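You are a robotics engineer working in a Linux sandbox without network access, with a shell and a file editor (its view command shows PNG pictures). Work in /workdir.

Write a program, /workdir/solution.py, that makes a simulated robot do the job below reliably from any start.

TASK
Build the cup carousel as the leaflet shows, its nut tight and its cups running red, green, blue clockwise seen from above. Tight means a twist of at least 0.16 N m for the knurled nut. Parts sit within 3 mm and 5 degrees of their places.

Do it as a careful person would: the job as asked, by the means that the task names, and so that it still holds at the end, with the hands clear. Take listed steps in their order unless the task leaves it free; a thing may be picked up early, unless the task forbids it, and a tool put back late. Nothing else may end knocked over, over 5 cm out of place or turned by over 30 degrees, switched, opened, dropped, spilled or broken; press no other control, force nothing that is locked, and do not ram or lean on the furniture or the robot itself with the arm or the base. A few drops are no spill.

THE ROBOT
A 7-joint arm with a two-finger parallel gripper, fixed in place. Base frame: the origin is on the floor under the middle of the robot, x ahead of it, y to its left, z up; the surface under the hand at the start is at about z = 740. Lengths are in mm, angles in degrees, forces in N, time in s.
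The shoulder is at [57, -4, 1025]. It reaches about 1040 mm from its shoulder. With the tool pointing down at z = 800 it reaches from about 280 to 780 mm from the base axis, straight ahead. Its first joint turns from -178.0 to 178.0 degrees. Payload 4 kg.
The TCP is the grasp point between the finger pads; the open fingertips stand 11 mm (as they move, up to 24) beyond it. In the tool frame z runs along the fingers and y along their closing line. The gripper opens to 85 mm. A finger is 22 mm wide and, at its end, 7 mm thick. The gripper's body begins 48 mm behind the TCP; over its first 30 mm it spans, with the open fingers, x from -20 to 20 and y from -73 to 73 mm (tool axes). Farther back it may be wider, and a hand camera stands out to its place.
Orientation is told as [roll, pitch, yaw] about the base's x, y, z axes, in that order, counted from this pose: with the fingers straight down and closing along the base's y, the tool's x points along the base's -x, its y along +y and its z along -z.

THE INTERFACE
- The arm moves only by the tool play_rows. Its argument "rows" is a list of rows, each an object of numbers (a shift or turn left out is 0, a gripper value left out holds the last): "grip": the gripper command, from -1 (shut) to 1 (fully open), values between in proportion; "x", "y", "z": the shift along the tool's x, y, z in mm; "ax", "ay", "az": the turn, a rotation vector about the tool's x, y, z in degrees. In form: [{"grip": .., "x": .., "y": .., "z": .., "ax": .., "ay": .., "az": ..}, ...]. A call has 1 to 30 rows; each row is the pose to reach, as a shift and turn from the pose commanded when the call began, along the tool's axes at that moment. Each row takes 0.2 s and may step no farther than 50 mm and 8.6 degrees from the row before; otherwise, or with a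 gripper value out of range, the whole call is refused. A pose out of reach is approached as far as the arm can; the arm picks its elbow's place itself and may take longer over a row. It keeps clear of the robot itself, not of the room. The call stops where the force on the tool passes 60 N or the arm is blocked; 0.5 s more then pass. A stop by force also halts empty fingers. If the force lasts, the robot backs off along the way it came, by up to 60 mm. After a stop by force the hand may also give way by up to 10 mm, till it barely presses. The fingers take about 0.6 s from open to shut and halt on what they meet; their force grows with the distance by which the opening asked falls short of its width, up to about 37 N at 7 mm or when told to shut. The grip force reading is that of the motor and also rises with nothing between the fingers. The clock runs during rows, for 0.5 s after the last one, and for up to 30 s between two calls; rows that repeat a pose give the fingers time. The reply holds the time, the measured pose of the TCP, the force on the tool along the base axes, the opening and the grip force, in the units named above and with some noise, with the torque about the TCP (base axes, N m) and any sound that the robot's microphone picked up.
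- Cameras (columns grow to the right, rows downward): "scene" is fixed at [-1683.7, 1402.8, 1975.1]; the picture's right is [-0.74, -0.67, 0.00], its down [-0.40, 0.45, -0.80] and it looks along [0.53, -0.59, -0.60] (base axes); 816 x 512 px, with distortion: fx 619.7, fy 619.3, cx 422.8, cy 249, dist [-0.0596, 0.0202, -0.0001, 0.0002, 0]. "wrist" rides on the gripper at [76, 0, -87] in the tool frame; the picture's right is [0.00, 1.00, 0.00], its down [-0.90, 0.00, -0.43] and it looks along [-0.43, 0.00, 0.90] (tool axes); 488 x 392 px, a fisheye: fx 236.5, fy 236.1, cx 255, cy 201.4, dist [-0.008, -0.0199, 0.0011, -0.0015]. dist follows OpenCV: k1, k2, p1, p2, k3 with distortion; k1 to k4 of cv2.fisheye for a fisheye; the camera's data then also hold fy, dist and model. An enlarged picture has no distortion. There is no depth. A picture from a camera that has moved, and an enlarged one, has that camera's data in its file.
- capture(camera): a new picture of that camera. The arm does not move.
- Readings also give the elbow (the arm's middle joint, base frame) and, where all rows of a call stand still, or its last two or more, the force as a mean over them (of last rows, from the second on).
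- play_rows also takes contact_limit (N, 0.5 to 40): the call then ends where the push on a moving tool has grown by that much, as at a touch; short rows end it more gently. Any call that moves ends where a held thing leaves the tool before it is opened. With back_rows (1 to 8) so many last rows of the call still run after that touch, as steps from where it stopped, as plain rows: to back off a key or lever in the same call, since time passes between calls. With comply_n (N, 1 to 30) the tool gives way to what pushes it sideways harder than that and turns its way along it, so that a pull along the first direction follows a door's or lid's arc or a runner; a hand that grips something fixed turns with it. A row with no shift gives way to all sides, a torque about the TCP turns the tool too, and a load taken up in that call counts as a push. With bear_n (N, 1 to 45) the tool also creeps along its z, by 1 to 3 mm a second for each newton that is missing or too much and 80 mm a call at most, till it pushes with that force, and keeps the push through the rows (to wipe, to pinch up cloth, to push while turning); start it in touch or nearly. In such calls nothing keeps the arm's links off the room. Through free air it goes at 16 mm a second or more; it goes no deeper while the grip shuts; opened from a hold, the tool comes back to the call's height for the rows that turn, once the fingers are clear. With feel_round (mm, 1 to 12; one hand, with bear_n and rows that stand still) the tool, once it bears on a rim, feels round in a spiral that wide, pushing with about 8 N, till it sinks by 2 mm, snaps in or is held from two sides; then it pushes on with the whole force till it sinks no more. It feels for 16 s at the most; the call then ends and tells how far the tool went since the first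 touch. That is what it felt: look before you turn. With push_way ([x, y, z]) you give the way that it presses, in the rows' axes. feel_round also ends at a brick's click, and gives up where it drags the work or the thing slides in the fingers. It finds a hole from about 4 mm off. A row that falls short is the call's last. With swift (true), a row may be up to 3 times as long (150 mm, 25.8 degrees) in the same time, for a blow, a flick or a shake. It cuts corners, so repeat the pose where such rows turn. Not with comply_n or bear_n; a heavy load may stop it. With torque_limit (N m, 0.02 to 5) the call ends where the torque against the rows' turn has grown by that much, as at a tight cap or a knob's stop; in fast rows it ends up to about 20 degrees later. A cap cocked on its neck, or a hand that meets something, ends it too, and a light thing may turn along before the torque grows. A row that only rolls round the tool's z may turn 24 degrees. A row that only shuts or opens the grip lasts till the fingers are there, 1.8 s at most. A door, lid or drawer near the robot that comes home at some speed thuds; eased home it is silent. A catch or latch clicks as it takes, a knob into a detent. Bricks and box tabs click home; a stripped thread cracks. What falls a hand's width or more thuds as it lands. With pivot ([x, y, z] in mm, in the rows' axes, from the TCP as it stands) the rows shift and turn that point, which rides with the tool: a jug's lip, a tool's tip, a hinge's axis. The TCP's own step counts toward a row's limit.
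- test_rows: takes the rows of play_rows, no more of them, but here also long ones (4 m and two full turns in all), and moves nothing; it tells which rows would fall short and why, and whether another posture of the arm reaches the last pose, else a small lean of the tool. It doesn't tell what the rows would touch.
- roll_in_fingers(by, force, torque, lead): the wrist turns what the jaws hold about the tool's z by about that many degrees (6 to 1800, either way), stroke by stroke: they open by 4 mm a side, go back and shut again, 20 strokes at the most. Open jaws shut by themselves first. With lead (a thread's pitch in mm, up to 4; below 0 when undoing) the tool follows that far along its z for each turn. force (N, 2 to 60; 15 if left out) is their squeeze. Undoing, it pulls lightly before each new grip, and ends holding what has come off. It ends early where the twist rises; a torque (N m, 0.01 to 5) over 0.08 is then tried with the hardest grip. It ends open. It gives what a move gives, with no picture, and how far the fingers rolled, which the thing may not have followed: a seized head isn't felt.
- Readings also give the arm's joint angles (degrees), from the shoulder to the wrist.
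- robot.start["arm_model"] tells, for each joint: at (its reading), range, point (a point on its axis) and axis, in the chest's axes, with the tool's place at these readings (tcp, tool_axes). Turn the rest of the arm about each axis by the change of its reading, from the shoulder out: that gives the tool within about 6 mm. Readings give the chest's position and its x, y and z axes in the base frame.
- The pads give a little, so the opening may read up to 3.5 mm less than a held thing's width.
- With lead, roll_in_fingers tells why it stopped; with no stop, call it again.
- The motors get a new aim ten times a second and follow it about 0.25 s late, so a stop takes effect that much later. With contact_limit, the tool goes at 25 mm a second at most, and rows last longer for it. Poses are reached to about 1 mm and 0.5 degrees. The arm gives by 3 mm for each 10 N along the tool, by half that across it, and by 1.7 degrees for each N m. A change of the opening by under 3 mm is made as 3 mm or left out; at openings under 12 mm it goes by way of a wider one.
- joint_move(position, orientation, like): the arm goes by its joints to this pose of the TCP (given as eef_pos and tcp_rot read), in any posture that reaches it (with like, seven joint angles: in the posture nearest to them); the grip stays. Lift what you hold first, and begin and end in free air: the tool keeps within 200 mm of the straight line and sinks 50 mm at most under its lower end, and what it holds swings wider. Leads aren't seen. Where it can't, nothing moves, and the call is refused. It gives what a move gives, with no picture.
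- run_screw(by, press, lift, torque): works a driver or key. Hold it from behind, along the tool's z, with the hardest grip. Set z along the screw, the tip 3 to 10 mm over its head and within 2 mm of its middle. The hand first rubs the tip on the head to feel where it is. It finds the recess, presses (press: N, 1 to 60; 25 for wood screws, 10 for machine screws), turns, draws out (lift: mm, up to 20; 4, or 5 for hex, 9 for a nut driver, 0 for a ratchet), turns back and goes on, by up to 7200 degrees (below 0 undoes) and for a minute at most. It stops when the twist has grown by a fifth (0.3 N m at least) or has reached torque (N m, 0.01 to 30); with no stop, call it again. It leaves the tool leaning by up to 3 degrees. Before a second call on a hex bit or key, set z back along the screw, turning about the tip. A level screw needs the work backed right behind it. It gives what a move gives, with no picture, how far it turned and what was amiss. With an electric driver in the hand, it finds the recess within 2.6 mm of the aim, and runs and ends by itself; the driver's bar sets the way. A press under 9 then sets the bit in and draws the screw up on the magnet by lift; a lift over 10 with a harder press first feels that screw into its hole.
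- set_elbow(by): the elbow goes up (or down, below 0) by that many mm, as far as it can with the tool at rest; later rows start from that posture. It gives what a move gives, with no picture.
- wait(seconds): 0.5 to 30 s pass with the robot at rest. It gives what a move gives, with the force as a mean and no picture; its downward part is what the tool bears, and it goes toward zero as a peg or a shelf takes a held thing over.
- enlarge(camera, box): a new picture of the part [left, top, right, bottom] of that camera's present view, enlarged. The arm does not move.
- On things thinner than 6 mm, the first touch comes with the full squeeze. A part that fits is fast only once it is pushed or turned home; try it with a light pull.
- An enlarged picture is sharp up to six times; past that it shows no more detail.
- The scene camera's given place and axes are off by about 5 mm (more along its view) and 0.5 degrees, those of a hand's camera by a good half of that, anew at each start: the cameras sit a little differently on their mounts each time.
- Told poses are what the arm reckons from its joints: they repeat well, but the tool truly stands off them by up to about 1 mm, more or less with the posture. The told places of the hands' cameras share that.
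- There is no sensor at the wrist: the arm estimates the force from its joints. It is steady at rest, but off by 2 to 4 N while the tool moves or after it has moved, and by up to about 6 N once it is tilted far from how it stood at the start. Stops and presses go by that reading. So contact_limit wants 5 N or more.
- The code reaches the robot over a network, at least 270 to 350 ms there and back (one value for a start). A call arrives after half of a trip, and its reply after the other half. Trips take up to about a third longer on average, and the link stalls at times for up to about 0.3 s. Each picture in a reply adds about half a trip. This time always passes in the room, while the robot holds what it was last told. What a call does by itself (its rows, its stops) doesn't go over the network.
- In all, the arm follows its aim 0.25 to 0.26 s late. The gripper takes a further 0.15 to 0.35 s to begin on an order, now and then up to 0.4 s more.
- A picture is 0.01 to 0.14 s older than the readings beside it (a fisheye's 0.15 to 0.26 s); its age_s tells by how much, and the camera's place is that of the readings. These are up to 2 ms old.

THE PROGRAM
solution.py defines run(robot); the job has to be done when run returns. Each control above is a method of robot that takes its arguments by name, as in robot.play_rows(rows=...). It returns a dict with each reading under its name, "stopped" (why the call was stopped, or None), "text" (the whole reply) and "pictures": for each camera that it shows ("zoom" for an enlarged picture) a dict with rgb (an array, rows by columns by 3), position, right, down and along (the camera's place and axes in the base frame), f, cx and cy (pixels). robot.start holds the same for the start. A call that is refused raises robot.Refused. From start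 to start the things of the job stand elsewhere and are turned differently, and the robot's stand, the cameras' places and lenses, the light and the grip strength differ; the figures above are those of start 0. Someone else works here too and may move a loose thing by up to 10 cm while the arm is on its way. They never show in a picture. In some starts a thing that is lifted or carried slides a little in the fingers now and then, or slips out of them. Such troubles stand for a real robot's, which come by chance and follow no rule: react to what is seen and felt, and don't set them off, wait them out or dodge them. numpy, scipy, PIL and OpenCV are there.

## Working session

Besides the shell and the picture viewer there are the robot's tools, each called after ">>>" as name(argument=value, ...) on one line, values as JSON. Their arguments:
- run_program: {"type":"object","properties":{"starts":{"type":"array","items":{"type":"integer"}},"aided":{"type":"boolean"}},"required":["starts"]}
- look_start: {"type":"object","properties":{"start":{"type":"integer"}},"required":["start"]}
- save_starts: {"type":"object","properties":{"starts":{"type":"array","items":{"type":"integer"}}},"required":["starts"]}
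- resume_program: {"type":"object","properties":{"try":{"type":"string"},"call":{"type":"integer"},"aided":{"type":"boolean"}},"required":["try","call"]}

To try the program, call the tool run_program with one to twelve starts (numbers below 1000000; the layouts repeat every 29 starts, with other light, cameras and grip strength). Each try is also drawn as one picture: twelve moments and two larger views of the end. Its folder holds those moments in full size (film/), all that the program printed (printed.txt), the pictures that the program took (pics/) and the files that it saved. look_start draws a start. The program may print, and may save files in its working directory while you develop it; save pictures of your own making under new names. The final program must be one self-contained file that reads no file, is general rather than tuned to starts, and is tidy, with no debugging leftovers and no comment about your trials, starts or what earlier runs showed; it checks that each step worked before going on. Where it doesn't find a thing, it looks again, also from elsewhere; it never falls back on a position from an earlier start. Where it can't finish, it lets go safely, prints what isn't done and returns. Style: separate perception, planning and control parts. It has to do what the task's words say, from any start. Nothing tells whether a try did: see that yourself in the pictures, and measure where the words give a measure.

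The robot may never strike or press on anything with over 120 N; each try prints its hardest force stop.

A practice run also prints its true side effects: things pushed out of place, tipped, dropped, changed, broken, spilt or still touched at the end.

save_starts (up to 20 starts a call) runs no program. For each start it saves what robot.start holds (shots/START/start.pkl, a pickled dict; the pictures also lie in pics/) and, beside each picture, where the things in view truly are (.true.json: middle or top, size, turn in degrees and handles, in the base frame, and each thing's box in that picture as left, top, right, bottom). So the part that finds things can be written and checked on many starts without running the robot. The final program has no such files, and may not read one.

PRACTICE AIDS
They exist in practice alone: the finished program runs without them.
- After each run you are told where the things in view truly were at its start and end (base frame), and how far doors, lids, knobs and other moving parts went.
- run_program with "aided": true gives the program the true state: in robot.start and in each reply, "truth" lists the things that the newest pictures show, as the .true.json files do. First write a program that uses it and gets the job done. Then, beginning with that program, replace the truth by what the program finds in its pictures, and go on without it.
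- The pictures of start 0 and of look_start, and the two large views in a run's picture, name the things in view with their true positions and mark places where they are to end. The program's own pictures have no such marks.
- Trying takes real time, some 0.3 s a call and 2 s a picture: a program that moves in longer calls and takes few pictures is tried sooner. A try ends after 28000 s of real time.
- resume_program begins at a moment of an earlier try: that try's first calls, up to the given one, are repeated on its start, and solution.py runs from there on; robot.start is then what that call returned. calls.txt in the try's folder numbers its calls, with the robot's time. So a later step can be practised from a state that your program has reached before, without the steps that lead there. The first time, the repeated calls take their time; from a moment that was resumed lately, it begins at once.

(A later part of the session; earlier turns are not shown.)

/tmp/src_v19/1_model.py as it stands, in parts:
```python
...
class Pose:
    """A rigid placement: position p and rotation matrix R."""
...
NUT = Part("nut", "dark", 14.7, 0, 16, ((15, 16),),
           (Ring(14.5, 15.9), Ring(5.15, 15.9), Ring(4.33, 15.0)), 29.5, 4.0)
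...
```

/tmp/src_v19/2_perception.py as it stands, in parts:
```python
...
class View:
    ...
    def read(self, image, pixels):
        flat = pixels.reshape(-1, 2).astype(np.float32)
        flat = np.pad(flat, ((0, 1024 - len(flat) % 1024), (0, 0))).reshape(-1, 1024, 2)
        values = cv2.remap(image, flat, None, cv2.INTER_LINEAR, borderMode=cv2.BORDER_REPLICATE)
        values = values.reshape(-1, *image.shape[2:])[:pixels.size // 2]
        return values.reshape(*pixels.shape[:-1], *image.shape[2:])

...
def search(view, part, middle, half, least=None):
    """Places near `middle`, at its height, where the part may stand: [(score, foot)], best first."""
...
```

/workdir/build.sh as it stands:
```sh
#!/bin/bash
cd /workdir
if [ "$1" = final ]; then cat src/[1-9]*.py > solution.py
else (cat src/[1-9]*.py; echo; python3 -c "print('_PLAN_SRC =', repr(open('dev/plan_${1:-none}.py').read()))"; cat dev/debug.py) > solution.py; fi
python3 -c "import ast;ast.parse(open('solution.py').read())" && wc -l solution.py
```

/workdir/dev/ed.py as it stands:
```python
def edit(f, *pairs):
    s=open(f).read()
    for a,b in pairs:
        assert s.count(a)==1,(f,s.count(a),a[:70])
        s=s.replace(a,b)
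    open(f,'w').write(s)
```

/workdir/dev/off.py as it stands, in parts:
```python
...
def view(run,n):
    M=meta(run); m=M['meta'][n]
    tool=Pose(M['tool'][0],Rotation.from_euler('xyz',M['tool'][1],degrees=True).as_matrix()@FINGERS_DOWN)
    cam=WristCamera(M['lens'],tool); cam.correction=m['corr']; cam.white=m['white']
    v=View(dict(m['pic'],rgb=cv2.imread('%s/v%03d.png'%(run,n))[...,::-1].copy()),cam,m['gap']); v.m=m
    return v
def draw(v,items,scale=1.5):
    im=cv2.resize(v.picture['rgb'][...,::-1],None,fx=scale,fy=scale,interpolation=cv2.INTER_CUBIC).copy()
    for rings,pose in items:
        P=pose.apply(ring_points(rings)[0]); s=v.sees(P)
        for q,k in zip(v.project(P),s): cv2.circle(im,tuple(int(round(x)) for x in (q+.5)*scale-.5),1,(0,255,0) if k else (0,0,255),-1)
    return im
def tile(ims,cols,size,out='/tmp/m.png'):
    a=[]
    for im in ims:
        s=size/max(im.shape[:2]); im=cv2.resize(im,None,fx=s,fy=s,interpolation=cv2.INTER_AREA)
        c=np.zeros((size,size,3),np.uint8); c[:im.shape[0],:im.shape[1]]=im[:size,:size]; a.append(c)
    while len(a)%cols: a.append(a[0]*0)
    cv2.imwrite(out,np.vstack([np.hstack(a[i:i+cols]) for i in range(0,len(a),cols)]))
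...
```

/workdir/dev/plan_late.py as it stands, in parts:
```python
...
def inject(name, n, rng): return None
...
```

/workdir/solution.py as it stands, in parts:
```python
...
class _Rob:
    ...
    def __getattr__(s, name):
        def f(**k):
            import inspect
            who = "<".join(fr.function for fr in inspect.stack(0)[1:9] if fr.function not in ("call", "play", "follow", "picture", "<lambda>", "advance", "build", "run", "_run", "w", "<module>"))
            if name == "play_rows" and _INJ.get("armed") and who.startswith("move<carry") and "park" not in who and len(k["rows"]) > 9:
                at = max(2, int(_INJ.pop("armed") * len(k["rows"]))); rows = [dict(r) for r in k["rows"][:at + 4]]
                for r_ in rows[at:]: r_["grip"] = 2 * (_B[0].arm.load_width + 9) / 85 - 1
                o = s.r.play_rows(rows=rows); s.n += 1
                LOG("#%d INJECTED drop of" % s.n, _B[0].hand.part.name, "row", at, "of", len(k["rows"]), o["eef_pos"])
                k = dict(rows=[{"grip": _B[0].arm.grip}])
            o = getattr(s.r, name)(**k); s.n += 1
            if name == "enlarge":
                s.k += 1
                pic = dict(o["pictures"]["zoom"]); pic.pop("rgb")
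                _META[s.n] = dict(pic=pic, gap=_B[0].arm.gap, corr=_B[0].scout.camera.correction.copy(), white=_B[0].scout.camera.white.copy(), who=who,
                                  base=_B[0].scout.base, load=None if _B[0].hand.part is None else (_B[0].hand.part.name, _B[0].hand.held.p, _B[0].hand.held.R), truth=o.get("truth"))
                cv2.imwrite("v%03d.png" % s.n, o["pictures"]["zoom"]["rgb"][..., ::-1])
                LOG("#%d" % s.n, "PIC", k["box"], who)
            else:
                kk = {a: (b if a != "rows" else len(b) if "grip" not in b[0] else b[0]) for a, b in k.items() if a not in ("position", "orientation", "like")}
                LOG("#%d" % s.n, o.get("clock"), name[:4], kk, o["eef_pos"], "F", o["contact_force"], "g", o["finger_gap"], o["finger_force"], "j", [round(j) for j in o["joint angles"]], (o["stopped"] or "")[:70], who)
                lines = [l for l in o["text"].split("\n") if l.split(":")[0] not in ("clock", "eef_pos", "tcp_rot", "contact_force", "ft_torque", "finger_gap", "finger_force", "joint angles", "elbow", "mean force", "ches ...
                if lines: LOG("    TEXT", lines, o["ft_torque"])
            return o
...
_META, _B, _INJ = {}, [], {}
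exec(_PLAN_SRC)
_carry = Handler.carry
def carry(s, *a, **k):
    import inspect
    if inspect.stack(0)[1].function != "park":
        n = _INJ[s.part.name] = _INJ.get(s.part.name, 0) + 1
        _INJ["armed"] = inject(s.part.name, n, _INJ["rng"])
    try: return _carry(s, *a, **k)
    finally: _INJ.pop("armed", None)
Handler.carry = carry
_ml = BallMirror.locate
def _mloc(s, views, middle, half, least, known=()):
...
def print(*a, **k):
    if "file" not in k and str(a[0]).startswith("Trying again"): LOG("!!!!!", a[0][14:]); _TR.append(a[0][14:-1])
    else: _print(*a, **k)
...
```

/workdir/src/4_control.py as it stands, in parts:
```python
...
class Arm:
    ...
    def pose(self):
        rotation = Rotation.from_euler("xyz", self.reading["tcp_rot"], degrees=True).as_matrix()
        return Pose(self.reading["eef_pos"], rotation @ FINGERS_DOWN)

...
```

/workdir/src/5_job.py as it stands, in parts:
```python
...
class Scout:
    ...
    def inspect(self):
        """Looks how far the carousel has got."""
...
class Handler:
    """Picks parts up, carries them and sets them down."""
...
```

```bash
cd /workdir && python3 - <<'E'
import sys
sys.path.insert(0,'dev')
from ed import edit
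edit('dev/debug.py',
('''who.startswith("move<carry") and "park" not in who and len(k["rows"]) > 9:''','''who.startswith(("move<carry", "move<bring")) and "park" not in who and len(k["rows"]) > 7 and (who.startswith("move<bring") or "bring" not in who or _INJ["rng"].random() < 0.5):'''),
('''_carry = Handler.carry
def carry(s, *a, **k):
    import inspect
    if inspect.stack(0)[1].function != "park":
        n = _INJ[s.part.name] = _INJ.get(s.part.name, 0) + 1
        _INJ["armed"] = inject(s.part.name, n, _INJ["rng"])
    try: return _carry(s, *a, **k)
    finally: _INJ.pop("armed", None)
Handler.carry = carry
''','''_way = Handler.way_to
def way_to(s, *a, **k):
    import inspect
    _INJ.pop("armed", None)
    if inspect.stack(0)[1].function != "park":
        n = _INJ[s.part.name] = _INJ.get(s.part.name, 0) + 1
        _INJ["armed"] = inject(s.part.name, n, _INJ["rng"])
    return _way(s, *a, **k)
Handler.way_to = way_to
'''))
E
./build.sh none
```

```text
1946 solution.py
```

>>> run_program(starts=[1037,1038,1040,1048,1049,1050,1051,1052,1053,1054,1055,1056], aided=true)

```text
start 1037: the program ran to its end; ended at 770 s after 300 calls; force stops 0; side effects: none; picture: runs/030_start1037/film.png
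truly, at the start (base frame, mm): carousel base middle [502.0, 455.0, 775.0], turned -133.0 degrees; ball cage middle [326.0, 584.0, 748.0], turned -142.0 degrees; bearing ball middle [308.0, 401.0, 761.0], turned -42.0 degrees; bearing ball middle [339.0, 372.0, 761.0], turned -42.0 degrees; bearing ball middle [370.0, 344.0, 761.0], turned -42.0 degrees; bearing ball middle [336.0, 432.0, 761.0], turned -42.0 degrees; bearing ball middle [367.0, 403.0, 761.0], turned -42.0 degrees; bearing ball middle [398.0, 375.0, 761.0], turned -42.0 degrees; turntable middle [693.0, 177.0, 752.0], turned -46.0 degrees; sorting cup middle [738.0, 11.0, 762.0], turned -136.0 degrees; sorting cup middle [580.0, 275.0, 762.0], turned 70.0 degrees; sorting cup middle [247.0, 462.0, 762.0], turned -53.0 degrees; knurled nut middle [430.0, 283.0, 748.0], turned 98.0 degrees; ball rest middle [353.0, 388.0, 747.0], turned -42.0 degrees; white plug middle [123.0, 604.0, 747.0], turned -45.0 degrees; blue plug middle [89.0, 640.0, 747.0], turned -45.0 degrees
truly, at the end (base frame, mm): carousel base middle [502.0, 455.0, 775.0], turned -133.0 degrees; ball cage middle [502.0, 455.0, 768.0], turned -162.0 degrees; turntable middle [503.0, 455.0, 789.0], turned -14.0 degrees; sorting cup middle [556.0, 470.0, 803.0], turned -93.0 degrees; sorting cup middle [489.0, 400.0, 803.0], turned 85.0 degrees; sorting cup middle [462.0, 494.0, 803.0], turned 20.0 degrees; knurled nut middle [502.0, 455.0, 810.0], turned -72.0 degrees; ball rest middle [353.0, 388.0, 747.0], turned -42.0 degrees; leaflet middle [716.0, 599.0, 873.0], turned -50.0 degrees
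The carousel is built.
{} calls 300 pics 83 clock 769.8 cpu 46

start 1038: the program ran to its end; ended at 799 s after 310 calls; force stops 0; side effects: none; picture: runs/030_start1038/film.png
truly, at the start (base frame, mm): carousel base middle [532.0, 454.0, 775.0], turned -56.0 degrees; ball cage middle [374.0, 636.0, 748.0], turned -63.0 degrees; bearing ball middle [211.0, 476.0, 761.0], turned -48.0 degrees; bearing ball middle [239.0, 445.0, 761.0], turned -48.0 degrees; bearing ball middle [267.0, 414.0, 761.0], turned -48.0 degrees; bearing ball middle [242.0, 504.0, 761.0], turned -48.0 degrees; bearing ball middle [270.0, 473.0, 761.0], turned -48.0 degrees; bearing ball middle [298.0, 442.0, 761.0], turned -48.0 degrees; turntable middle [676.0, 275.0, 752.0], turned 27.0 degrees; sorting cup middle [614.0, 57.0, 762.0], turned 108.0 degrees; sorting cup middle [423.0, 237.0, 762.0], turned -134.0 degrees; sorting cup middle [247.0, 785.0, 762.0], turned -37.0 degrees; knurled nut middle [409.0, 303.0, 748.0], turned 122.0 degrees; ball rest middle [255.0, 459.0, 747.0], turned -48.0 degrees; white plug middle [123.0, 674.0, 747.0], turned -45.0 degrees
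truly, at the end (base frame, mm): carousel base middle [532.0, 454.0, 775.0], turned -56.0 degrees; ball cage middle [532.0, 454.0, 768.0], turned -86.0 degrees; turntable middle [532.0, 455.0, 789.0], turned 45.0 degrees; sorting cup middle [546.0, 509.0, 803.0], turned -166.0 degrees; sorting cup middle [571.0, 415.0, 803.0], turned -128.0 degrees; sorting cup middle [478.0, 440.0, 803.0], turned -97.0 degrees; knurled nut middle [532.0, 454.0, 810.0], turned -173.0 degrees; leaflet middle [698.0, 658.0, 873.0], turned -46.0 degrees; ball rest middle [255.0, 459.0, 747.0], turned -48.0 degrees
The carousel is built.
{} calls 310 pics 87 clock 798.9 cpu 48

start 1040: the program ran to its end; ended at 738 s after 296 calls; force stops 0; side effects: none; picture: runs/030_start1040/film.png
truly, at the start (base frame, mm): carousel base middle [575.0, 468.0, 775.0], turned 51.0 degrees; ball cage middle [475.0, 672.0, 748.0], turned -112.0 degrees; bearing ball middle [314.0, 561.0, 761.0], turned -30.0 degrees; bearing ball middle [350.0, 540.0, 761.0], turned -30.0 degrees; bearing ball middle [387.0, 519.0, 761.0], turned -30.0 degrees; bearing ball middle [371.0, 576.0, 761.0], turned -30.0 degrees; bearing ball middle [408.0, 555.0, 761.0], turned -30.0 degrees; turntable middle [738.0, 318.0, 752.0], turned 46.0 degrees; sorting cup middle [551.0, 274.0, 762.0], turned -31.0 degrees; sorting cup middle [441.0, 378.0, 762.0], turned -47.0 degrees; sorting cup middle [384.0, 786.0, 762.0], turned 97.0 degrees; knurled nut middle [384.0, 420.0, 748.0], turned 21.0 degrees; ball rest middle [361.0, 558.0, 747.0], turned -30.0 degrees; white plug middle [193.0, 745.0, 747.0], turned -45.0 degrees; blue plug middle [159.0, 782.0, 747.0], turned -45.0 degrees
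truly, at the end (base frame, mm): carousel base middle [575.0, 468.0, 775.0], turned 51.0 degrees; turntable middle [575.0, 468.0, 789.0], turned 64.0 degrees; sorting cup middle [571.0, 523.0, 803.0], turned 45.0 degrees; sorting cup middle [626.0, 444.0, 803.0], turned -39.0 degrees; sorting cup middle [529.0, 436.0, 803.0], turned 42.0 degrees; knurled nut middle [575.0, 468.0, 810.0], turned -168.0 degrees; ball rest middle [361.0, 558.0, 747.0], turned -30.0 degrees; leaflet middle [822.0, 687.0, 873.0], turned -54.0 degrees
The carousel is built.
{} calls 296 pics 83 clock 737.5 cpu 46

start 1048: the program ran to its end; ended at 778 s after 297 calls; force stops 0; side effects: none; picture: runs/030_start1048/film.png
truly, at the start (base frame, mm): carousel base middle [488.0, 556.0, 775.0], turned 133.0 degrees; ball cage middle [363.0, 665.0, 748.0], turned 41.0 degrees; bearing ball middle [186.0, 595.0, 761.0], turned -45.0 degrees; bearing ball middle [216.0, 565.0, 761.0], turned -45.0 degrees; bearing ball middle [245.0, 535.0, 761.0], turned -45.0 degrees; bearing ball middle [216.0, 624.0, 761.0], turned -45.0 degrees; bearing ball middle [245.0, 594.0, 761.0], turned -45.0 degrees; bearing ball middle [275.0, 565.0, 761.0], turned -45.0 degrees; turntable middle [603.0, 317.0, 752.0], turned -146.0 degrees; sorting cup middle [330.0, 441.0, 762.0], turned 121.0 degrees; sorting cup middle [466.0, 236.0, 762.0], turned -125.0 degrees; sorting cup middle [294.0, 361.0, 762.0], turned 178.0 degrees; knurled nut middle [570.0, 470.0, 748.0], turned -138.0 degrees; ball rest middle [231.0, 580.0, 747.0], turned -45.0 degrees
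truly, at the end (base frame, mm): carousel base middle [488.0, 556.0, 775.0], turned 133.0 degrees; ball cage middle [488.0, 556.0, 768.0], turned 30.0 degrees; turntable middle [489.0, 556.0, 789.0], turned -126.0 degrees; sorting cup middle [539.0, 579.0, 803.0], turned 157.0 degrees; sorting cup middle [483.0, 501.0, 803.0], turned -61.0 degrees; sorting cup middle [443.0, 588.0, 803.0], turned 178.0 degrees; knurled nut middle [488.0, 556.0, 810.0], turned 82.0 degrees; leaflet middle [717.0, 649.0, 873.0], turned -55.0 degrees; ball rest middle [231.0, 580.0, 747.0], turned -45.0 degrees
The carousel is built.
{} calls 297 pics 83 clock 777.6 cpu 44

start 1049: the program ran to its end; ended at 828 s after 330 calls; force stops 0; side effects: none; picture: runs/030_start1049/film.png
truly, at the start (base frame, mm): carousel base middle [598.0, 437.0, 775.0], turned -45.0 degrees; ball cage middle [530.0, 612.0, 748.0], turned 133.0 degrees; bearing ball middle [327.0, 520.0, 761.0], turned -33.0 degrees; bearing ball middle [362.0, 497.0, 761.0], turned -33.0 degrees; bearing ball middle [397.0, 474.0, 761.0], turned -33.0 degrees; bearing ball middle [350.0, 555.0, 761.0], turned -33.0 degrees; bearing ball middle [385.0, 532.0, 761.0], turned -33.0 degrees; bearing ball middle [420.0, 509.0, 761.0], turned -33.0 degrees; turntable middle [795.0, 282.0, 752.0], turned -24.0 degrees; sorting cup middle [641.0, 109.0, 762.0], turned -40.0 degrees; sorting cup middle [536.0, 255.0, 762.0], turned -44.0 degrees; sorting cup middle [347.0, 668.0, 762.0], turned 108.0 degrees; knurled nut middle [494.0, 303.0, 748.0], turned -43.0 degrees
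truly, at the end (base frame, mm): carousel base middle [598.0, 437.0, 775.0], turned -45.0 degrees; turntable middle [598.0, 437.0, 789.0], turned -7.0 degrees; sorting cup middle [649.0, 459.0, 803.0], turned -13.0 degrees; sorting cup middle [592.0, 382.0, 803.0], turned 25.0 degrees; sorting cup middle [553.0, 470.0, 803.0], turned 25.0 degrees; knurled nut middle [598.0, 437.0, 810.0], turned 141.0 degrees; ball rest middle [372.0, 513.0, 747.0], turned -33.0 degrees; leaflet middle [846.0, 601.0, 873.0], turned -50.0 degrees
The carousel is built.
{'the green cup has slid in the fingers': 1} calls 330 pics 89 clock 828.0 cpu 49

start 1050: the program ran to its end; ended at 841 s after 322 calls; force stops 0; side effects: none; picture: runs/030_start1050/film.png
truly, at the start (base frame, mm): carousel base middle [560.0, 400.0, 775.0], turned 140.0 degrees; ball cage middle [417.0, 549.0, 748.0], turned 133.0 degrees; bearing ball middle [252.0, 342.0, 761.0], turned -35.0 degrees; bearing ball middle [286.0, 317.0, 761.0], turned -35.0 degrees; bearing ball middle [320.0, 293.0, 761.0], turned -35.0 degrees; bearing ball middle [276.0, 376.0, 761.0], turned -35.0 degrees; bearing ball middle [310.0, 352.0, 761.0], turned -35.0 degrees; bearing ball middle [344.0, 327.0, 761.0], turned -35.0 degrees; turntable middle [652.0, 208.0, 752.0], turned -56.0 degrees; sorting cup middle [486.0, 137.0, 762.0], turned 4.0 degrees; sorting cup middle [845.0, 91.0, 762.0], turned -125.0 degrees; sorting cup middle [310.0, 511.0, 762.0], turned -115.0 degrees; knurled nut middle [574.0, 61.0, 748.0], turned 51.0 degrees; ball rest middle [298.0, 335.0, 747.0], turned -35.0 degrees; white plug middle [158.0, 568.0, 747.0], turned -45.0 degrees; blue plug middle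 [124.0, 605.0, 747.0], turned -45.0 degrees
truly, at the end (base frame, mm): carousel base middle [560.0, 400.0, 775.0], turned 140.0 degrees; ball cage middle [560.0, 400.0, 768.0], turned 112.0 degrees; turntable middle [560.0, 400.0, 789.0], turned -33.0 degrees; sorting cup middle [616.0, 398.0, 803.0], turned 67.0 degrees; sorting cup middle [530.0, 354.0, 803.0], turned -95.0 degrees; sorting cup middle [535.0, 450.0, 803.0], turned -60.0 degrees; knurled nut middle [560.0, 400.0, 810.0], turned -95.0 degrees; leaflet middle [726.0, 564.0, 873.0], turned -36.0 degrees; ball rest middle [299.0, 335.0, 747.0], turned -35.0 degrees
The carousel is built.
{'a part slipped out of the fingers': 1} calls 322 pics 90 clock 840.8 cpu 49

start 1051: the program ran to its end; ended at 833 s after 347 calls; force stops 0; side effects: none; picture: runs/030_start1051/film.png
truly, at the start (base frame, mm): carousel base middle [529.0, 318.0, 775.0], turned -43.0 degrees; ball cage middle [553.0, 608.0, 748.0], turned -156.0 degrees; bearing ball middle [381.0, 549.0, 761.0], turned -50.0 degrees; bearing ball middle [408.0, 517.0, 761.0], turned -50.0 degrees; bearing ball middle [436.0, 485.0, 761.0], turned -50.0 degrees; bearing ball middle [413.0, 577.0, 761.0], turned -50.0 degrees; bearing ball middle [440.0, 545.0, 761.0], turned -50.0 degrees; bearing ball middle [468.0, 513.0, 761.0], turned -50.0 degrees; turntable middle [796.0, 339.0, 752.0], turned -25.0 degrees; sorting cup middle [636.0, 426.0, 762.0], turned 49.0 degrees; sorting cup middle [758.0, 155.0, 762.0], turned -34.0 degrees; sorting cup middle [328.0, 488.0, 762.0], turned -166.0 degrees; knurled nut middle [661.0, 151.0, 748.0], turned 132.0 degrees; ball rest middle [424.0, 531.0, 747.0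], turned -50.0 degrees; white plug middle [229.0, 710.0, 747.0], turned -45.0 degrees
truly, at the end (base frame, mm): carousel base middle [529.0, 318.0, 775.0], turned -43.0 degrees; turntable middle [529.0, 318.0, 789.0], turned 14.0 degrees; sorting cup middle [569.0, 357.0, 803.0], turned 48.0 degrees; sorting cup middle [543.0, 264.0, 803.0], turned 25.0 degrees; sorting cup middle [475.0, 334.0, 803.0], turned -173.0 degrees; knurled nut middle [529.0, 318.0, 810.0], turned -27.0 degrees; ball rest middle [425.0, 531.0, 747.0], turned -49.0 degrees
The carousel is built.
{'a part slipped out of the fingers': 2} calls 347 pics 97 clock 833.2 cpu 51

start 1052: the program ran to its end; ended at 920 s after 387 calls; force stops 0; side effects: none; picture: runs/030_start1052/film.png
truly, at the start (base frame, mm): carousel base middle [526.0, 253.0, 775.0], turned -92.0 degrees; ball cage middle [726.0, 451.0, 748.0], turned -144.0 degrees; bearing ball middle [534.0, 498.0, 761.0], turned -112.0 degrees; bearing ball middle [518.0, 459.0, 761.0], turned -112.0 degrees; bearing ball middle [503.0, 420.0, 761.0], turned -112.0 degrees; bearing ball middle [573.0, 483.0, 761.0], turned -112.0 degrees; bearing ball middle [557.0, 443.0, 761.0], turned -112.0 degrees; bearing ball middle [542.0, 404.0, 761.0], turned -112.0 degrees; turntable middle [640.0, 35.0, 752.0], turned -89.0 degrees; sorting cup middle [709.0, -135.0, 762.0], turned 95.0 degrees; sorting cup middle [562.0, -96.0, 762.0], turned 154.0 degrees; sorting cup middle [775.0, 637.0, 762.0], turned -152.0 degrees; knurled nut middle [510.0, 87.0, 748.0], turned -167.0 degrees; ball rest middle [538.0, 451.0, 747.0], turned -112.0 degrees
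truly, at the end (base frame, mm): carousel base middle [526.0, 253.0, 775.0], turned -92.0 degrees; ball cage middle [526.0, 254.0, 768.0], turned -133.0 degrees; turntable middle [526.0, 254.0, 789.0], turned -50.0 degrees; sorting cup middle [579.0, 235.0, 803.0], turned 78.0 degrees; sorting cup middle [484.0, 218.0, 803.0], turned -124.0 degrees; sorting cup middle [517.0, 310.0, 803.0], turned 140.0 degrees; knurled nut middle [526.0, 254.0, 810.0], turned 31.0 degrees; ball rest middle [541.0, 452.0, 747.0], turned -112.0 degrees; leaflet middle [935.0, 375.0, 873.0], turned -87.0 degrees
The carousel is built.
{'the ball cage has slid in the fingers': 1, 'a part slipped out of the fingers': 2} calls 387 pics 108 clock 920.1 cpu 56

start 1053: the program ran to its end; ended at 758 s after 303 calls; force stops 0; side effects: none; picture: runs/030_start1053/film.png
truly, at the start (base frame, mm): carousel base middle [570.0, 393.0, 775.0], turned -46.0 degrees; ball cage middle [466.0, 541.0, 748.0], turned 79.0 degrees; bearing ball middle [272.0, 420.0, 761.0], turned -51.0 degrees; bearing ball middle [299.0, 388.0, 761.0], turned -51.0 degrees; bearing ball middle [326.0, 355.0, 761.0], turned -51.0 degrees; bearing ball middle [305.0, 447.0, 761.0], turned -51.0 degrees; bearing ball middle [331.0, 414.0, 761.0], turned -51.0 degrees; bearing ball middle [358.0, 382.0, 761.0], turned -51.0 degrees; turntable middle [704.0, 241.0, 752.0], turned -44.0 degrees; sorting cup middle [591.0, 162.0, 762.0], turned -48.0 degrees; sorting cup middle [480.0, 182.0, 762.0], turned -33.0 degrees; sorting cup middle [495.0, 285.0, 762.0], turned -12.0 degrees; knurled nut middle [660.0, 67.0, 748.0], turned 134.0 degrees; ball rest middle [315.0, 401.0, 747.0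], turned -51.0 degrees
truly, at the end (base frame, mm): carousel base middle [570.0, 393.0, 775.0], turned -46.0 degrees; turntable middle [570.0, 394.0, 789.0], turned -27.0 degrees; sorting cup middle [626.0, 397.0, 803.0], turned 15.0 degrees; sorting cup middle [545.0, 344.0, 803.0], turned 24.0 degrees; sorting cup middle [540.0, 441.0, 803.0], turned -3.0 degrees; knurled nut middle [570.0, 393.0, 810.0], turned -13.0 degrees; leaflet middle [725.0, 647.0, 873.0], turned -44.0 degrees; ball rest middle [315.0, 401.0, 747.0], turned -50.0 degrees
The carousel is built.
{} calls 303 pics 83 clock 758.3 cpu 47

start 1054: the program ran to its end; ended at 793 s after 313 calls; force stops 0; side effects: none; picture: runs/030_start1054/film.png
truly, at the start (base frame, mm): carousel base middle [548.0, 411.0, 775.0], turned 43.0 degrees; ball cage middle [426.0, 682.0, 748.0], turned 82.0 degrees; bearing ball middle [308.0, 557.0, 761.0], turned -40.0 degrees; bearing ball middle [341.0, 530.0, 761.0], turned -40.0 degrees; bearing ball middle [373.0, 503.0, 761.0], turned -40.0 degrees; bearing ball middle [335.0, 589.0, 761.0], turned -40.0 degrees; bearing ball middle [367.0, 562.0, 761.0], turned -40.0 degrees; bearing ball middle [400.0, 535.0, 761.0], turned -40.0 degrees; turntable middle [724.0, 236.0, 752.0], turned 143.0 degrees; sorting cup middle [408.0, 345.0, 762.0], turned -19.0 degrees; sorting cup middle [518.0, 251.0, 762.0], turned -122.0 degrees; sorting cup middle [239.0, 682.0, 762.0], turned -49.0 degrees; knurled nut middle [270.0, 472.0, 748.0], turned 1.0 degrees
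truly, at the end (base frame, mm): carousel base middle [548.0, 411.0, 775.0], turned 43.0 degrees; turntable middle [548.0, 411.0, 789.0], turned 164.0 degrees; sorting cup middle [563.0, 465.0, 803.0], turned 24.0 degrees; sorting cup middle [587.0, 371.0, 803.0], turned -116.0 degrees; sorting cup middle [494.0, 397.0, 803.0], turned -82.0 degrees; knurled nut middle [547.0, 411.0, 810.0], turned 147.0 degrees; leaflet middle [800.0, 557.0, 873.0], turned -26.0 degrees; ball rest middle [356.0, 547.0, 747.0], turned -40.0 degrees
The carousel is built.
{} calls 313 pics 87 clock 792.8 cpu 47

start 1055: the program ran to its end; ended at 477 s after 220 calls; force stops 0; side effects: carousel nut is still touched; picture: runs/030_start1055/film.png
truly, at the start (base frame, mm): carousel base middle [632.0, 150.0, 775.0], turned -45.0 degrees; ball cage middle [510.0, 48.0, 748.0], turned 142.0 degrees; bearing ball middle [406.0, 240.0, 761.0], turned -39.0 degrees; bearing ball middle [439.0, 213.0, 761.0], turned -39.0 degrees; bearing ball middle [471.0, 187.0, 761.0], turned -39.0 degrees; bearing ball middle [433.0, 273.0, 761.0], turned -39.0 degrees; bearing ball middle [465.0, 246.0, 761.0], turned -39.0 degrees; bearing ball middle [498.0, 219.0, 761.0], turned -39.0 degrees; turntable middle [852.0, 0.0, 752.0], turned 71.0 degrees; sorting cup middle [680.0, 312.0, 762.0], turned 76.0 degrees; sorting cup middle [668.0, -104.0, 762.0], turned 177.0 degrees; sorting cup middle [529.0, 395.0, 762.0], turned 175.0 degrees; knurled nut middle [716.0, -171.0, 748.0], turned -46.0 degrees; ball rest middle [452.0, 230.0, 747.0], turned -39.0 degrees
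truly, at the end (base frame, mm): carousel base middle [632.0, 150.0, 775.0], turned -45.0 degrees; ball cage middle [632.0, 151.0, 768.0], turned -165.0 degrees; turntable middle [631.0, 150.0, 789.0], turned 89.0 degrees; sorting cup middle [680.0, 312.0, 762.0], turned 76.0 degrees; sorting cup middle [668.0, -104.0, 762.0], turned 177.0 degrees; sorting cup middle [529.0, 395.0, 762.0], turned 175.0 degrees; knurled nut middle [707.0, 34.0, 1050.0], turned 87.0 degrees; leaflet middle [896.0, 342.0, 873.0], turned -41.0 degrees
Stopped: there is no free spot to set the nut down. Not done: nut, red cup, green cup, blue cup.
The hand could not be taken clear: row 1 steps farther than a row can; nothing moved.
{'the nut does not sit in the fingers as it should': 1} calls 219 pics 60 clock 476.1 cpu 46

start 1056: the program ran to its end; ended at 834 s after 320 calls; force stops 0; side effects: none; picture: runs/030_start1056/film.png
truly, at the start (base frame, mm): carousel base middle [526.0, 522.0, 775.0], turned -53.0 degrees; ball cage middle [279.0, 765.0, 748.0], turned -57.0 degrees; bearing ball middle [314.0, 607.0, 761.0], turned -52.0 degrees; bearing ball middle [340.0, 573.0, 761.0], turned -52.0 degrees; bearing ball middle [365.0, 540.0, 761.0], turned -52.0 degrees; bearing ball middle [347.0, 632.0, 761.0], turned -52.0 degrees; bearing ball middle [373.0, 599.0, 761.0], turned -52.0 degrees; bearing ball middle [398.0, 566.0, 761.0], turned -52.0 degrees; turntable middle [678.0, 272.0, 752.0], turned 115.0 degrees; sorting cup middle [362.0, 359.0, 762.0], turned -140.0 degrees; sorting cup middle [509.0, 214.0, 762.0], turned 104.0 degrees; sorting cup middle [310.0, 471.0, 762.0], turned 28.0 degrees; knurled nut middle [509.0, 361.0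, 748.0], turned 39.0 degrees
truly, at the end (base frame, mm): carousel base middle [587.0, 450.0, 775.0], turned -52.0 degrees; ball cage middle [587.0, 450.0, 768.0], turned -93.0 degrees; turntable middle [587.0, 450.0, 789.0], turned 131.0 degrees; sorting cup middle [628.0, 487.0, 803.0], turned 165.0 degrees; sorting cup middle [597.0, 396.0, 803.0], turned -170.0 degrees; sorting cup middle [534.0, 469.0, 803.0], turned -64.0 degrees; knurled nut middle [587.0, 450.0, 810.0], turned 162.0 degrees; leaflet middle [713.0, 706.0, 873.0], turned -33.0 degrees; ball rest middle [357.0, 587.0, 747.0], turned -52.0 degrees
The carousel is built.
{'the base was not where it had been seen': 1} calls 320 pics 93 clock 833.4 cpu 52
```

```bash
cd /workdir && grep -v '^    fit' runs/030_start1055/log.txt | tail -22 | cut -c1-240; grep '^    fit' runs/030_start1055/log.txt | tail -3; for s in 1049 1050 1051 1052; do echo == $s; grep -v '^    fit' runs/030_start$s/log.txt | grep -B5 '!!!!!' | cut -c1-200; done
```

```text
#204 427.0 play {'rows': 3} [717.4, -171.3, 818.6] F [-0.5, 0.3, 1.5] g 85.1 0.1 j [-7, 64, 24, 43, -23, 76, -50]  move<travel<take<pick<put_nut_on_stud
#205 429.1 play {'rows': {'grip': 0.0235294117647058}} [717.3, -171.5, 818.6] F [-0.6, 0.3, 1.5] g 44.0 0.0 j [-7, 64, 24, 43, -22, 76, -50]  set_gap<take<pick<put_nut_on_stud<mount_nut
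#206 430.7 play {'rows': 4} [717.4, -171.8, 793.2] F [-1.1, 0.3, 1.9] g 44.0 0.1 j [-7, 66, 24, 44, -23, 73, -50]  move<take<pick<put_nut_on_stud<mount_nut
#207 PIC [207, 173, 303, 265] look<look_again<take<pick<put_nut_on_stud<mount_nut
#208 432.8 play {'rows': 3} [717.4, -171.9, 793.4] F [-0.5, 1.0, 0.9] g 44.0 0.2 j [-7, 66, 24, 44, -23, 73, -51]  move<take<pick<put_nut_on_stud<mount_nut
#209 435.1 play {'rows': 7, 'contact_limit': 7} [716.4, -171.5, 767.3] F [-0.2, 1.2, 0.6] g 44.0 0.0 j [-7, 67, 24, 46, -23, 70, -50]  lower<take<pick<put_nut_on_stud<mount_nut
#210 437.0 play {'rows': {'grip': -1.0}} [716.5, -171.5, 767.4] F [-0.3, 1.2, 0.7] g 29.2 20.4 j [-7, 67, 24, 46, -23, 70, -50]  set_gap<grasp<take<pick<put_nut_on_stud<mount_nut
    plan_carry [[717, -172, 20], [746, -107, 14], [763, -45, 14], [730, 4, 14], [697, 53, 55], [665, 102, 59], [632, 151, 84]]
#211 438.7 play {'rows': 4} [716.8, -171.6, 787.8] F [0.6, 0.4, -3.4] g 29.2 20.6 j [-7, 66, 24, 45, -23, 73, -50]  move<carry<bring_over<put_nut_on_stud<mount_nut
#212 444.7 play {'rows': 26} [710.0, 33.4, 790.2] F [-1.0, -0.1, -0.5] g 28.5 20.7 j [4, 60, 3, 55, -3, 65, 50]  move<carry<bring_over<put_nut_on_stud<mount_nut
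#213 PIC [199, 190, 308, 290] look<measure_grip<check_grip<bring_over<put_nut_on_stud<mount_nut
    locate_held ('nut', 'SLID [-898.5, 18.9, 987.7] turn [-1.8, 48.1, 0.0]')
!!!!! the nut does not sit in the fingers as it should.
#214 PIC [251, 262, 291, 302] look<measure_grip<recover
    locate_held ('nut', 'SLID [-0.2, 0.2, 0.0] turn [-0.6, -0.2, 0.7]')
#215 457.3 play {'rows': 28, 'contact_limit': 6} [709.7, 33.1, 870.6] F [-1.5, -0.1, -2.7] g 28.5 20.9 j [4, 56, 3, 50, -3, 75, 49]  lower<let_go
#216 463.8 play {'rows': 28, 'contact_limit': 6} [710.1, 33.4, 951.1] F [0.8, 0.0, -1.7] g 28.5 20.9 j [4, 53, 3, 40, -3, 87, 49]  lower<let_go
#217 470.2 play {'rows': 28, 'contact_limit': 6} [710.2, 33.9, 1030.7] F [-0.7, -0.3, -1.6] g 28.5 20.8 j [3, 55, 3, 21, -3, 104, 49]  lower<let_go
#218 474.9 play {'rows': 28, 'contact_limit': 6} [708.4, 33.6, 1065.5] F [0.6, 1.5, -1.8] g 28.5 20.6 j [3, 61, 35, 1, -35, 118, 48]  lower<let_go
    TEXT ['out of reach, approached as far as the arm can: row 13 (row 13: joint 4, 6 at its end (1 is at the shoulder); short by 5.0 mm and 0.0 degrees)'] [-0.18, 0.19, -0.04]
#219 476.1 play {'rows': 28, 'contact_limit': 6} [706.6, 34.1, 1070.0] F [-1.3, 0.1, -2.3] g 28.5 21.0 j [3, 60, 35, 1, -35, 118, 48]  lower<let_go
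    TEXT ['out of reach, approached as far as the arm can: row 1 (row 1: joint 4, 6 at its end (1 is at the shoulder); short by 45.0 mm and 1.0 degrees)'] [0.12, -0.24, -0.13]
    fit r14 n3 [157.49, -670.15, -234.35] lean 47.4 d=[0.12, 0.57, -0.4] q=0.10
    fit r14 n3 [153.19, -667.95, -238.27] lean 45.9 d=[-4.18, 2.76, -0.32] q=0.13
    fit r14 n3 [158.8, -672.64, -241.61] lean 49.2 d=[1.43, -1.93, 0.34] q=0.12
== 1049
    plan_carry [[535, 255, 20], [545, 276, 20], [554, 297, 20], [563, 319, 52], [572, 340, 65], [581, 361, 65], [590, 382, 65]]
#271 723.9 play {'rows': 4} [535.9, 255.6, 805.3] F [1.6, 0.5, -1.5] g 38.8 12.7 j [38, 43, 11, 92, -2, 40, -46]  move<carry<bring_over<mount_cup
#272 726.0 play {'rows': 6} [556.0, 301.7, 811.9] F [-0.4, -1.3, -1.2] g 38.8 12.7 j [35, 45, 3, 85, 2, 42, -27]  move<carry<bring_over<mount_cup
#273 PIC [188, 178, 324, 316] look<measure_grip<check_grip<bring_over<mount_cup
    locate_held ('green cup', 'SLID [-3.0, -0.7, 18.5] turn [-0.0, -0.1, -0.0]')
!!!!! the green cup has slid in the fingers.
== 1050
#182 406.9 play {'rows': 8, 'contact_limit': 7} [652.0, 208.8, 776.5] F [0.5, 0.0, 1.1] g 48.0 0.1 j [21, 50, 2, 84, -2, 31, 2]  lower<take<pick<mount_disc
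#183 409.6 play {'rows': {'grip': -1.0}} [652.0, 208.3, 775.6] F [0.5, -0.1, -0.3] g 32.9 23.1 j [20, 50, 2, 84, -3, 31, 2]  set_gap<grasp<take<pick<mount_disc
    plan_carry [[653, 209, 14], [620, 232, 14], [588, 256, 40], [555, 279, 50], [522, 303, 73], [536, 349, 83], [560, 400, 86]]
#184 412.0 play {'rows': 3} [653.0, 208.0, 789.6] F [0.6, 0.6, -2.7] g 32.9 22.7 j [20, 49, 2, 84, -2, 33, 2]  move<carry<bring_over<mount_disc
#185 413.6 play {'rows': 5} [613.0, 236.9, 796.0] F [0.3, -0.2, -0.1] g 20.4 2.0 j [24, 46, 1, 90, -2, 29, 2] stopped in row 5: the held thing left the tool; the commanded pose is  move<carry<bring_ov
!!!!! a part slipped out of the fingers.
== 1051
#236 644.8 play {'rows': 10, 'contact_limit': 7} [636.3, 425.2, 786.4] F [-0.5, -0.1, 1.3] g 54.4 0.0 j [34, 60, -6, 60, 8, 46, -4]  lower<take<pick<mount_cup
#237 646.4 play {'rows': {'grip': -0.17647058823529416}} [636.6, 425.6, 786.7] F [0.5, -0.6, 1.2] g 40.0 14.1 j [34, 60, -6, 60, 7, 46, -4]  set_gap<grasp<take<pick<mount_cup
    plan_carry [[636, 426, 20], [625, 414, 32], [614, 403, 56], [602, 391, 65], [591, 380, 65], [580, 368, 65], [569, 357, 65]]
#238 648.1 play {'rows': 4} [636.6, 426.0, 809.3] F [-0.6, 0.1, 2.6] g 35.2 0.1 j [34, 58, -6, 59, 7, 48, -4] stopped in row 4: the held thing left the tool; the commanded pose is  move<carry<bring_ov
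#239 649.1 play {'rows': {'grip': -0.17647058823529416}} [636.6, 425.9, 809.4] F [-0.2, -0.1, 0.3] g 35.2 0.3 j [34, 58, -6, 59, 7, 49, -4]  move<carry<bring_over<mount_cup
!!!!! a part slipped out of the fingers.
--
#285 725.9 play {'rows': {'grip': -0.17647058823529416}} [757.9, 154.7, 787.5] F [0.6, -1.1, 2.5] g 39.6 12.2 j [13, 59, 2, 61, -3, 45, 2]  set_gap<grasp<take<pick<mount_cup
    plan_carry [[757, 155, 20], [731, 193, 20], [703, 225, 20], [663, 235, 20], [622, 244, 53], [582, 254, 65], [542, 264, 65]]
#286 727.6 play {'rows': 4} [756.8, 154.4, 808.1] F [0.8, -0.5, -1.6] g 39.6 12.4 j [13, 57, 2, 61, -3, 47, 2]  move<carry<bring_over<mount_cup
#287 729.7 play {'rows': 12} [694.8, 228.2, 809.3] F [1.1, -0.5, 3.0] g 34.8 0.7 j [15, 53, -6, 71, 1, 42, 17] stopped in row 7: the held thing left the tool; the commanded pose is  move<carry<bring_o
#288 730.6 play {'rows': {'grip': -0.17647058823529416}} [694.7, 228.3, 809.4] F [0.7, 0.1, 0.4] g 34.8 0.0 j [15, 53, -6, 71, 1, 42, 17]  move<carry<bring_over<mount_cup
!!!!! a part slipped out of the fingers.
== 1052
    plan_carry [[726, 451, 14], [739, 370, 14], [739, 304, 14], [686, 291, 14], [633, 279, 42], [579, 266, 83], [526, 254, 86]]
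#39 83.5 play {'rows': 3} [724.4, 449.4, 787.2] F [0.5, -0.1, -3.5] g 28.4 23.9 j [38, 68, 14, 42, -17, 49, 8]  move<carry<bring_over<mount_disc
#40 87.7 play {'rows': 17} [673.9, 288.3, 789.4] F [1.8, -0.6, -6.6] g 28.0 23.7 j [41, 54, 24, 80, -22, 30, -6]  move<carry<bring_over<mount_disc
#41 PIC [134, 122, 375, 355] look<measure_grip<check_grip<bring_over<mount_disc
    locate_held ('ball cage', 'SLID [-2.9, 0.5, 6.6] turn [0.1, -0.9, 0.0]')
!!!!! the ball cage has slid in the fingers.
--
#273 712.6 play {'rows': 22} [543.6, 98.1, 807.7] F [-0.5, -1.0, -1.5] g 39.6 11.8 j [9, 35, -2, 112, 0, 18, 2]  move<carry<bring_over<mount_cup
#274 PIC [185, 186, 321, 321] look<measure_grip<check_grip<bring_over<mount_cup
    locate_held ('red cup', 'SLID [0.5, 0.7, 0.1] turn [0.1, 0.0, 0.0]')
#275 714.9 play {'rows': 13} [556.6, 149.3, 850.8] F [0.4, 1.1, -0.2] g 35.2 0.1 j [15, 32, -2, 105, 1, 27, 0] stopped in row 6: the held thing left the tool; the commanded pose is  move<bring_over<mo
#276 715.9 play {'rows': {'grip': -0.17647058823529416}} [556.6, 149.4, 850.9] F [1.0, 0.3, -1.6] g 35.2 0.1 j [15, 32, -2, 105, 1, 27, 0]  move<bring_over<mount_cup
!!!!! a part slipped out of the fingers.
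--
#298 758.4 play {'rows': 10, 'contact_limit': 7} [540.0, 110.7, 785.3] F [0.4, -1.2, -1.4] g 54.4 0.1 j [25, 41, 13, 103, -5, 32, -43]  lower<take<pick<mount_cup
#299 759.8 play {'rows': {'grip': -0.17647058823529416}} [540.2, 110.8, 785.7] F [0.5, -1.2, -1.5] g 40.0 11.2 j [25, 41, 13, 103, -5, 32, -43]  set_gap<grasp<take<pick<mount_cup
    plan_carry [[540, 111, 33], [525, 138, 65], [517, 164, 65], [532, 182, 65], [548, 200, 65], [563, 218, 65], [579, 236, 65]]
#300 761.7 play {'rows': 6} [540.4, 110.8, 819.5] F [0.0, -1.1, -0.3] g 34.8 0.0 j [26, 37, 14, 102, -4, 36, -43] stopped in row 6: the held thing left the tool; the commanded pose is  move<carry<brin
#301 762.7 play {'rows': {'grip': -0.17647058823529416}} [540.5, 110.8, 819.5] F [-0.1, -1.0, -0.5] g 34.8 0.0 j [26, 37, 14, 102, -4, 36, -43]  move<carry<bring_over<mount_cup
!!!!! a part slipped out of the fingers.
```

```bash
cd /workdir && awk '/^#213 /{f=1} /^#214 /{f=0} f' runs/030_start1055/log.txt | cut -c1-130 | head -12; awk '/^#213 /{f=1} /^#214 /{f=0} f' runs/030_start1055/log.txt | awk -F'q=' '$2>0.5' | cut -c1-130; cd dev; python3 - <<'E'
from off import *
r='/workdir/runs/030_start1055'
v=view(r,213); n,p,R=v.m['load']; pose=v.tool@Pose(p,R)
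print(pose.p,[t for t in v.m['truth'] if 'nut' in t['name']])
tile([draw(v,[],1.5),draw(v,[(NUT.rings,pose)],1.5)],2,640)
E
```

```text
#213 PIC [199, 190, 308, 290] look<measure_grip<check_grip<bring_over<put_nut_on_stud<mount_nut
    fit r14 n3 [710.05, 33.63, 760.74] lean 0.4 d=[0.06, -0.58, -1.8] q=0.62
    fit r14 n3 [710.03, 33.57, 760.67] lean 0.3 d=[0.03, -0.64, 1.13] q=0.60
    fit r14 n3 [714.67, 40.71, 765.84] lean 11.6 d=[4.67, 6.5, 9.31] q=0.22
    fit r14 n3 [715.86, 41.8, 763.81] lean 6.6 d=[5.86, 7.59, 11.27] q=0.25
    fit r14 n3 [710.01, 35.69, 748.66] lean 3.8 d=[0.01, 1.48, 0.13] q=0.38
    fit r14 n3 [703.69, 27.04, 772.68] lean 72.8 d=[2.46, 3.56, 8.01] q=0.22
    fit r14 n3 [706.74, 30.5, 771.94] lean 69.8 d=[5.51, 7.02, 10.27] q=0.31
    fit r14 n3 [705.48, 26.36, 760.94] lean 59.0 d=[4.25, 2.88, 2.26] q=0.33
    fit r14 n3 [703.63, 24.99, 758.07] lean 65.5 d=[2.4, 1.51, 3.39] q=0.30
    fit r14 n3 [701.53, 22.86, 753.27] lean 74.0 d=[0.3, -0.62, 2.59] q=0.30
    fit r14 n3 [707.72, 33.58, 767.45] lean 71.2 d=[0.17, 2.36, 2.75] q=0.16
    fit r14 n3 [710.05, 33.63, 760.74] lean 0.4 d=[0.06, -0.58, -1.8] q=0.62
    fit r14 n3 [710.03, 33.57, 760.67] lean 0.3 d=[0.03, -0.64, 1.13] q=0.60
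    fit r14 n3 [701.73, 22.09, 770.94] lean 73.4 d=[0.01, -2.0, 7.35] q=0.57
    fit r14 n3 [709.99, 33.52, 760.6] lean 0.3 d=[7.56, 8.57, 3.77] q=0.61
    fit r14 n3 [710.0, 33.54, 760.62] lean 0.3 d=[7.18, 8.1, 8.02] q=0.60
    fit r14 n3 [710.01, 33.56, 760.66] lean 0.2 d=[6.77, 7.61, 8.16] q=0.60
    fit r14 n3 [709.97, 33.51, 760.59] lean 0.3 d=[6.73, 7.56, 12.09] q=0.61
    fit r14 n3 [710.01, 33.59, 760.67] lean 0.4 d=[0.44, -0.11, -1.86] q=0.59
    fit r14 n3 [710.0, 33.53, 760.63] lean 0.3 d=[6.33, 7.06, 12.12] q=0.61
    fit r14 n3 [710.05, 33.63, 760.74] lean 0.4 d=[0.06, -0.58, -1.8] q=0.62
    fit r14 n3 [710.03, 33.57, 760.67] lean 0.3 d=[0.03, -0.64, 1.13] q=0.60
    fit r14 n3 [710.04, 33.58, 760.69] lean 0.3 d=[-0.38, -1.15, 1.03] q=0.61
    fit r14 n3 [710.12, 33.7, 760.82] lean 0.4 d=[-0.3, -1.03, 4.16] q=0.60
    fit r14 n3 [452.78, -323.1, 278.72] lean 48.3 d=[-252.39, -351.41, -481.93] q=0.53
    fit r14 n3 [157.36, -670.65, -227.88] lean 48.3 d=[-548.08, -699.3, -992.05] q=0.95
[709.99  34.22 762.54] [{'name': 'knurled nut', 'centre': [710.0, 34.0, 770.0], 'size': [30.0, 29.0, 16.0], 'yaw': 87.0, 'tilt': 0, 'foot_top_z': [762.0, 778.0]}]
```

View /tmp/m.png

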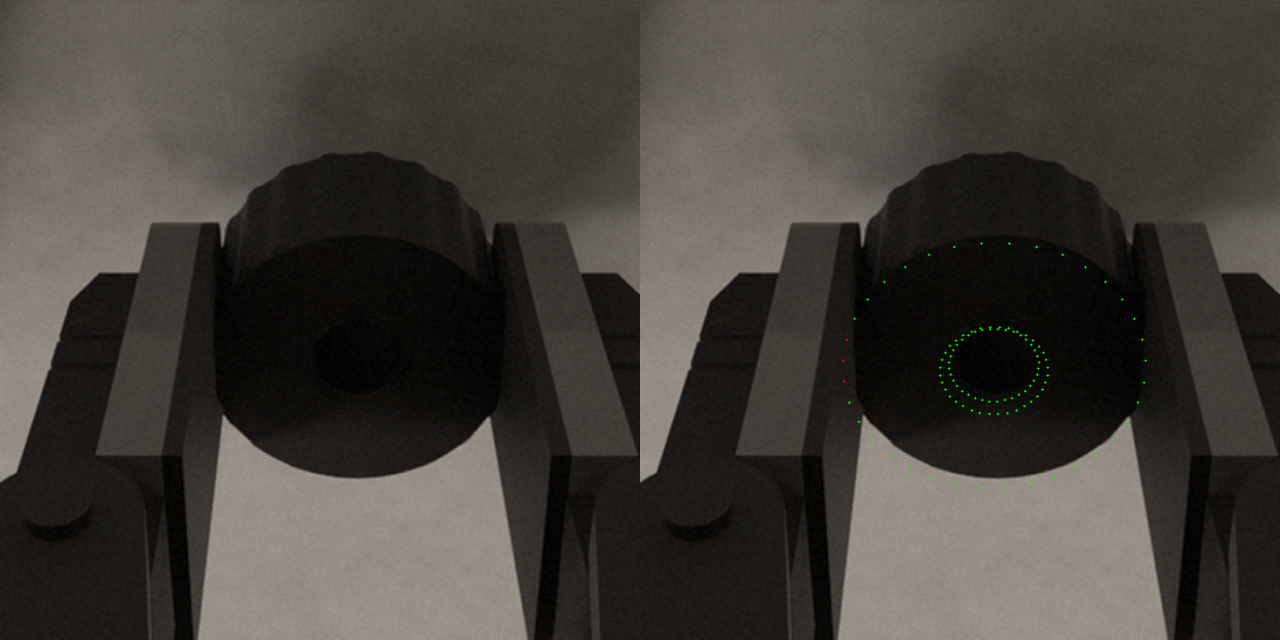

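```bash
cd /workdir && python3 - <<'E'
import re,glob,numpy as np,collections
Q=collections.defaultdict(list)
for f in sorted(glob.glob('runs/02[5-8]*/log.txt')+glob.glob('runs/030*/log.txt')):
    L=open(f).read().split('\n'); cur=None
    for l in L:
        if l.startswith('#'): cur=[] if 'measure_grip<check_grip' in l and 'PIC' in l else None; n=l.split()[0]
        elif cur is not None and l.startswith('    fit'): cur.append(float(l.split('q=')[1]))
        elif cur is not None and 'locate_held' in l:
            name=re.search(r"\('(.*?)'",l)[1].split()[-1]
            Q[name].append((max(cur[:5]),f[5:18],n)); cur=None
for k,v in Q.items():
    v.sort(); print(k,len(v),v[:7],np.median([x[0] for x in v]))
E
```

```text
cage 45 [(0.77, '028_start1046', '#41'), (0.83, '025_start1032', '#38'), (0.83, '030_start1052', '#41'), (0.83, '030_start1056', '#62'), (0.84, '030_start1037', '#38'), (0.84, '030_start1037', '#40'), (0.84, '030_start1052', '#76')] 0.87
turntable 45 [(0.74, '030_start1050', '#213'), (0.76, '030_start1050', '#211'), (0.77, '025_start1033', '#187'), (0.78, '028_start1038', '#186'), (0.78, '028_start1042', '#219'), (0.79, '030_start1038', '#197'), (0.8, '025_start1033', '#243')] 0.86
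nut 43 [(0.62, '030_start1055', '#213'), (0.67, '030_start1037', '#211'), (0.68, '028_start1037', '#214'), (0.69, '025_start1032', '#215'), (0.69, '030_start1052', '#247'), (0.74, '025_start1035', '#205'), (0.78, '025_start1033', '#266')] 0.92
cup 124 [(0.52, '030_start1049', '#273'), (0.86, '028_start1037', '#288'), (0.87, '028_start1037', '#243'), (0.9, '025_start1033', '#379'), (0.9, '028_start1041', '#304'), (0.91, '030_start1037', '#239'), (0.92, '025_start1033', '#316')] 0.97
```

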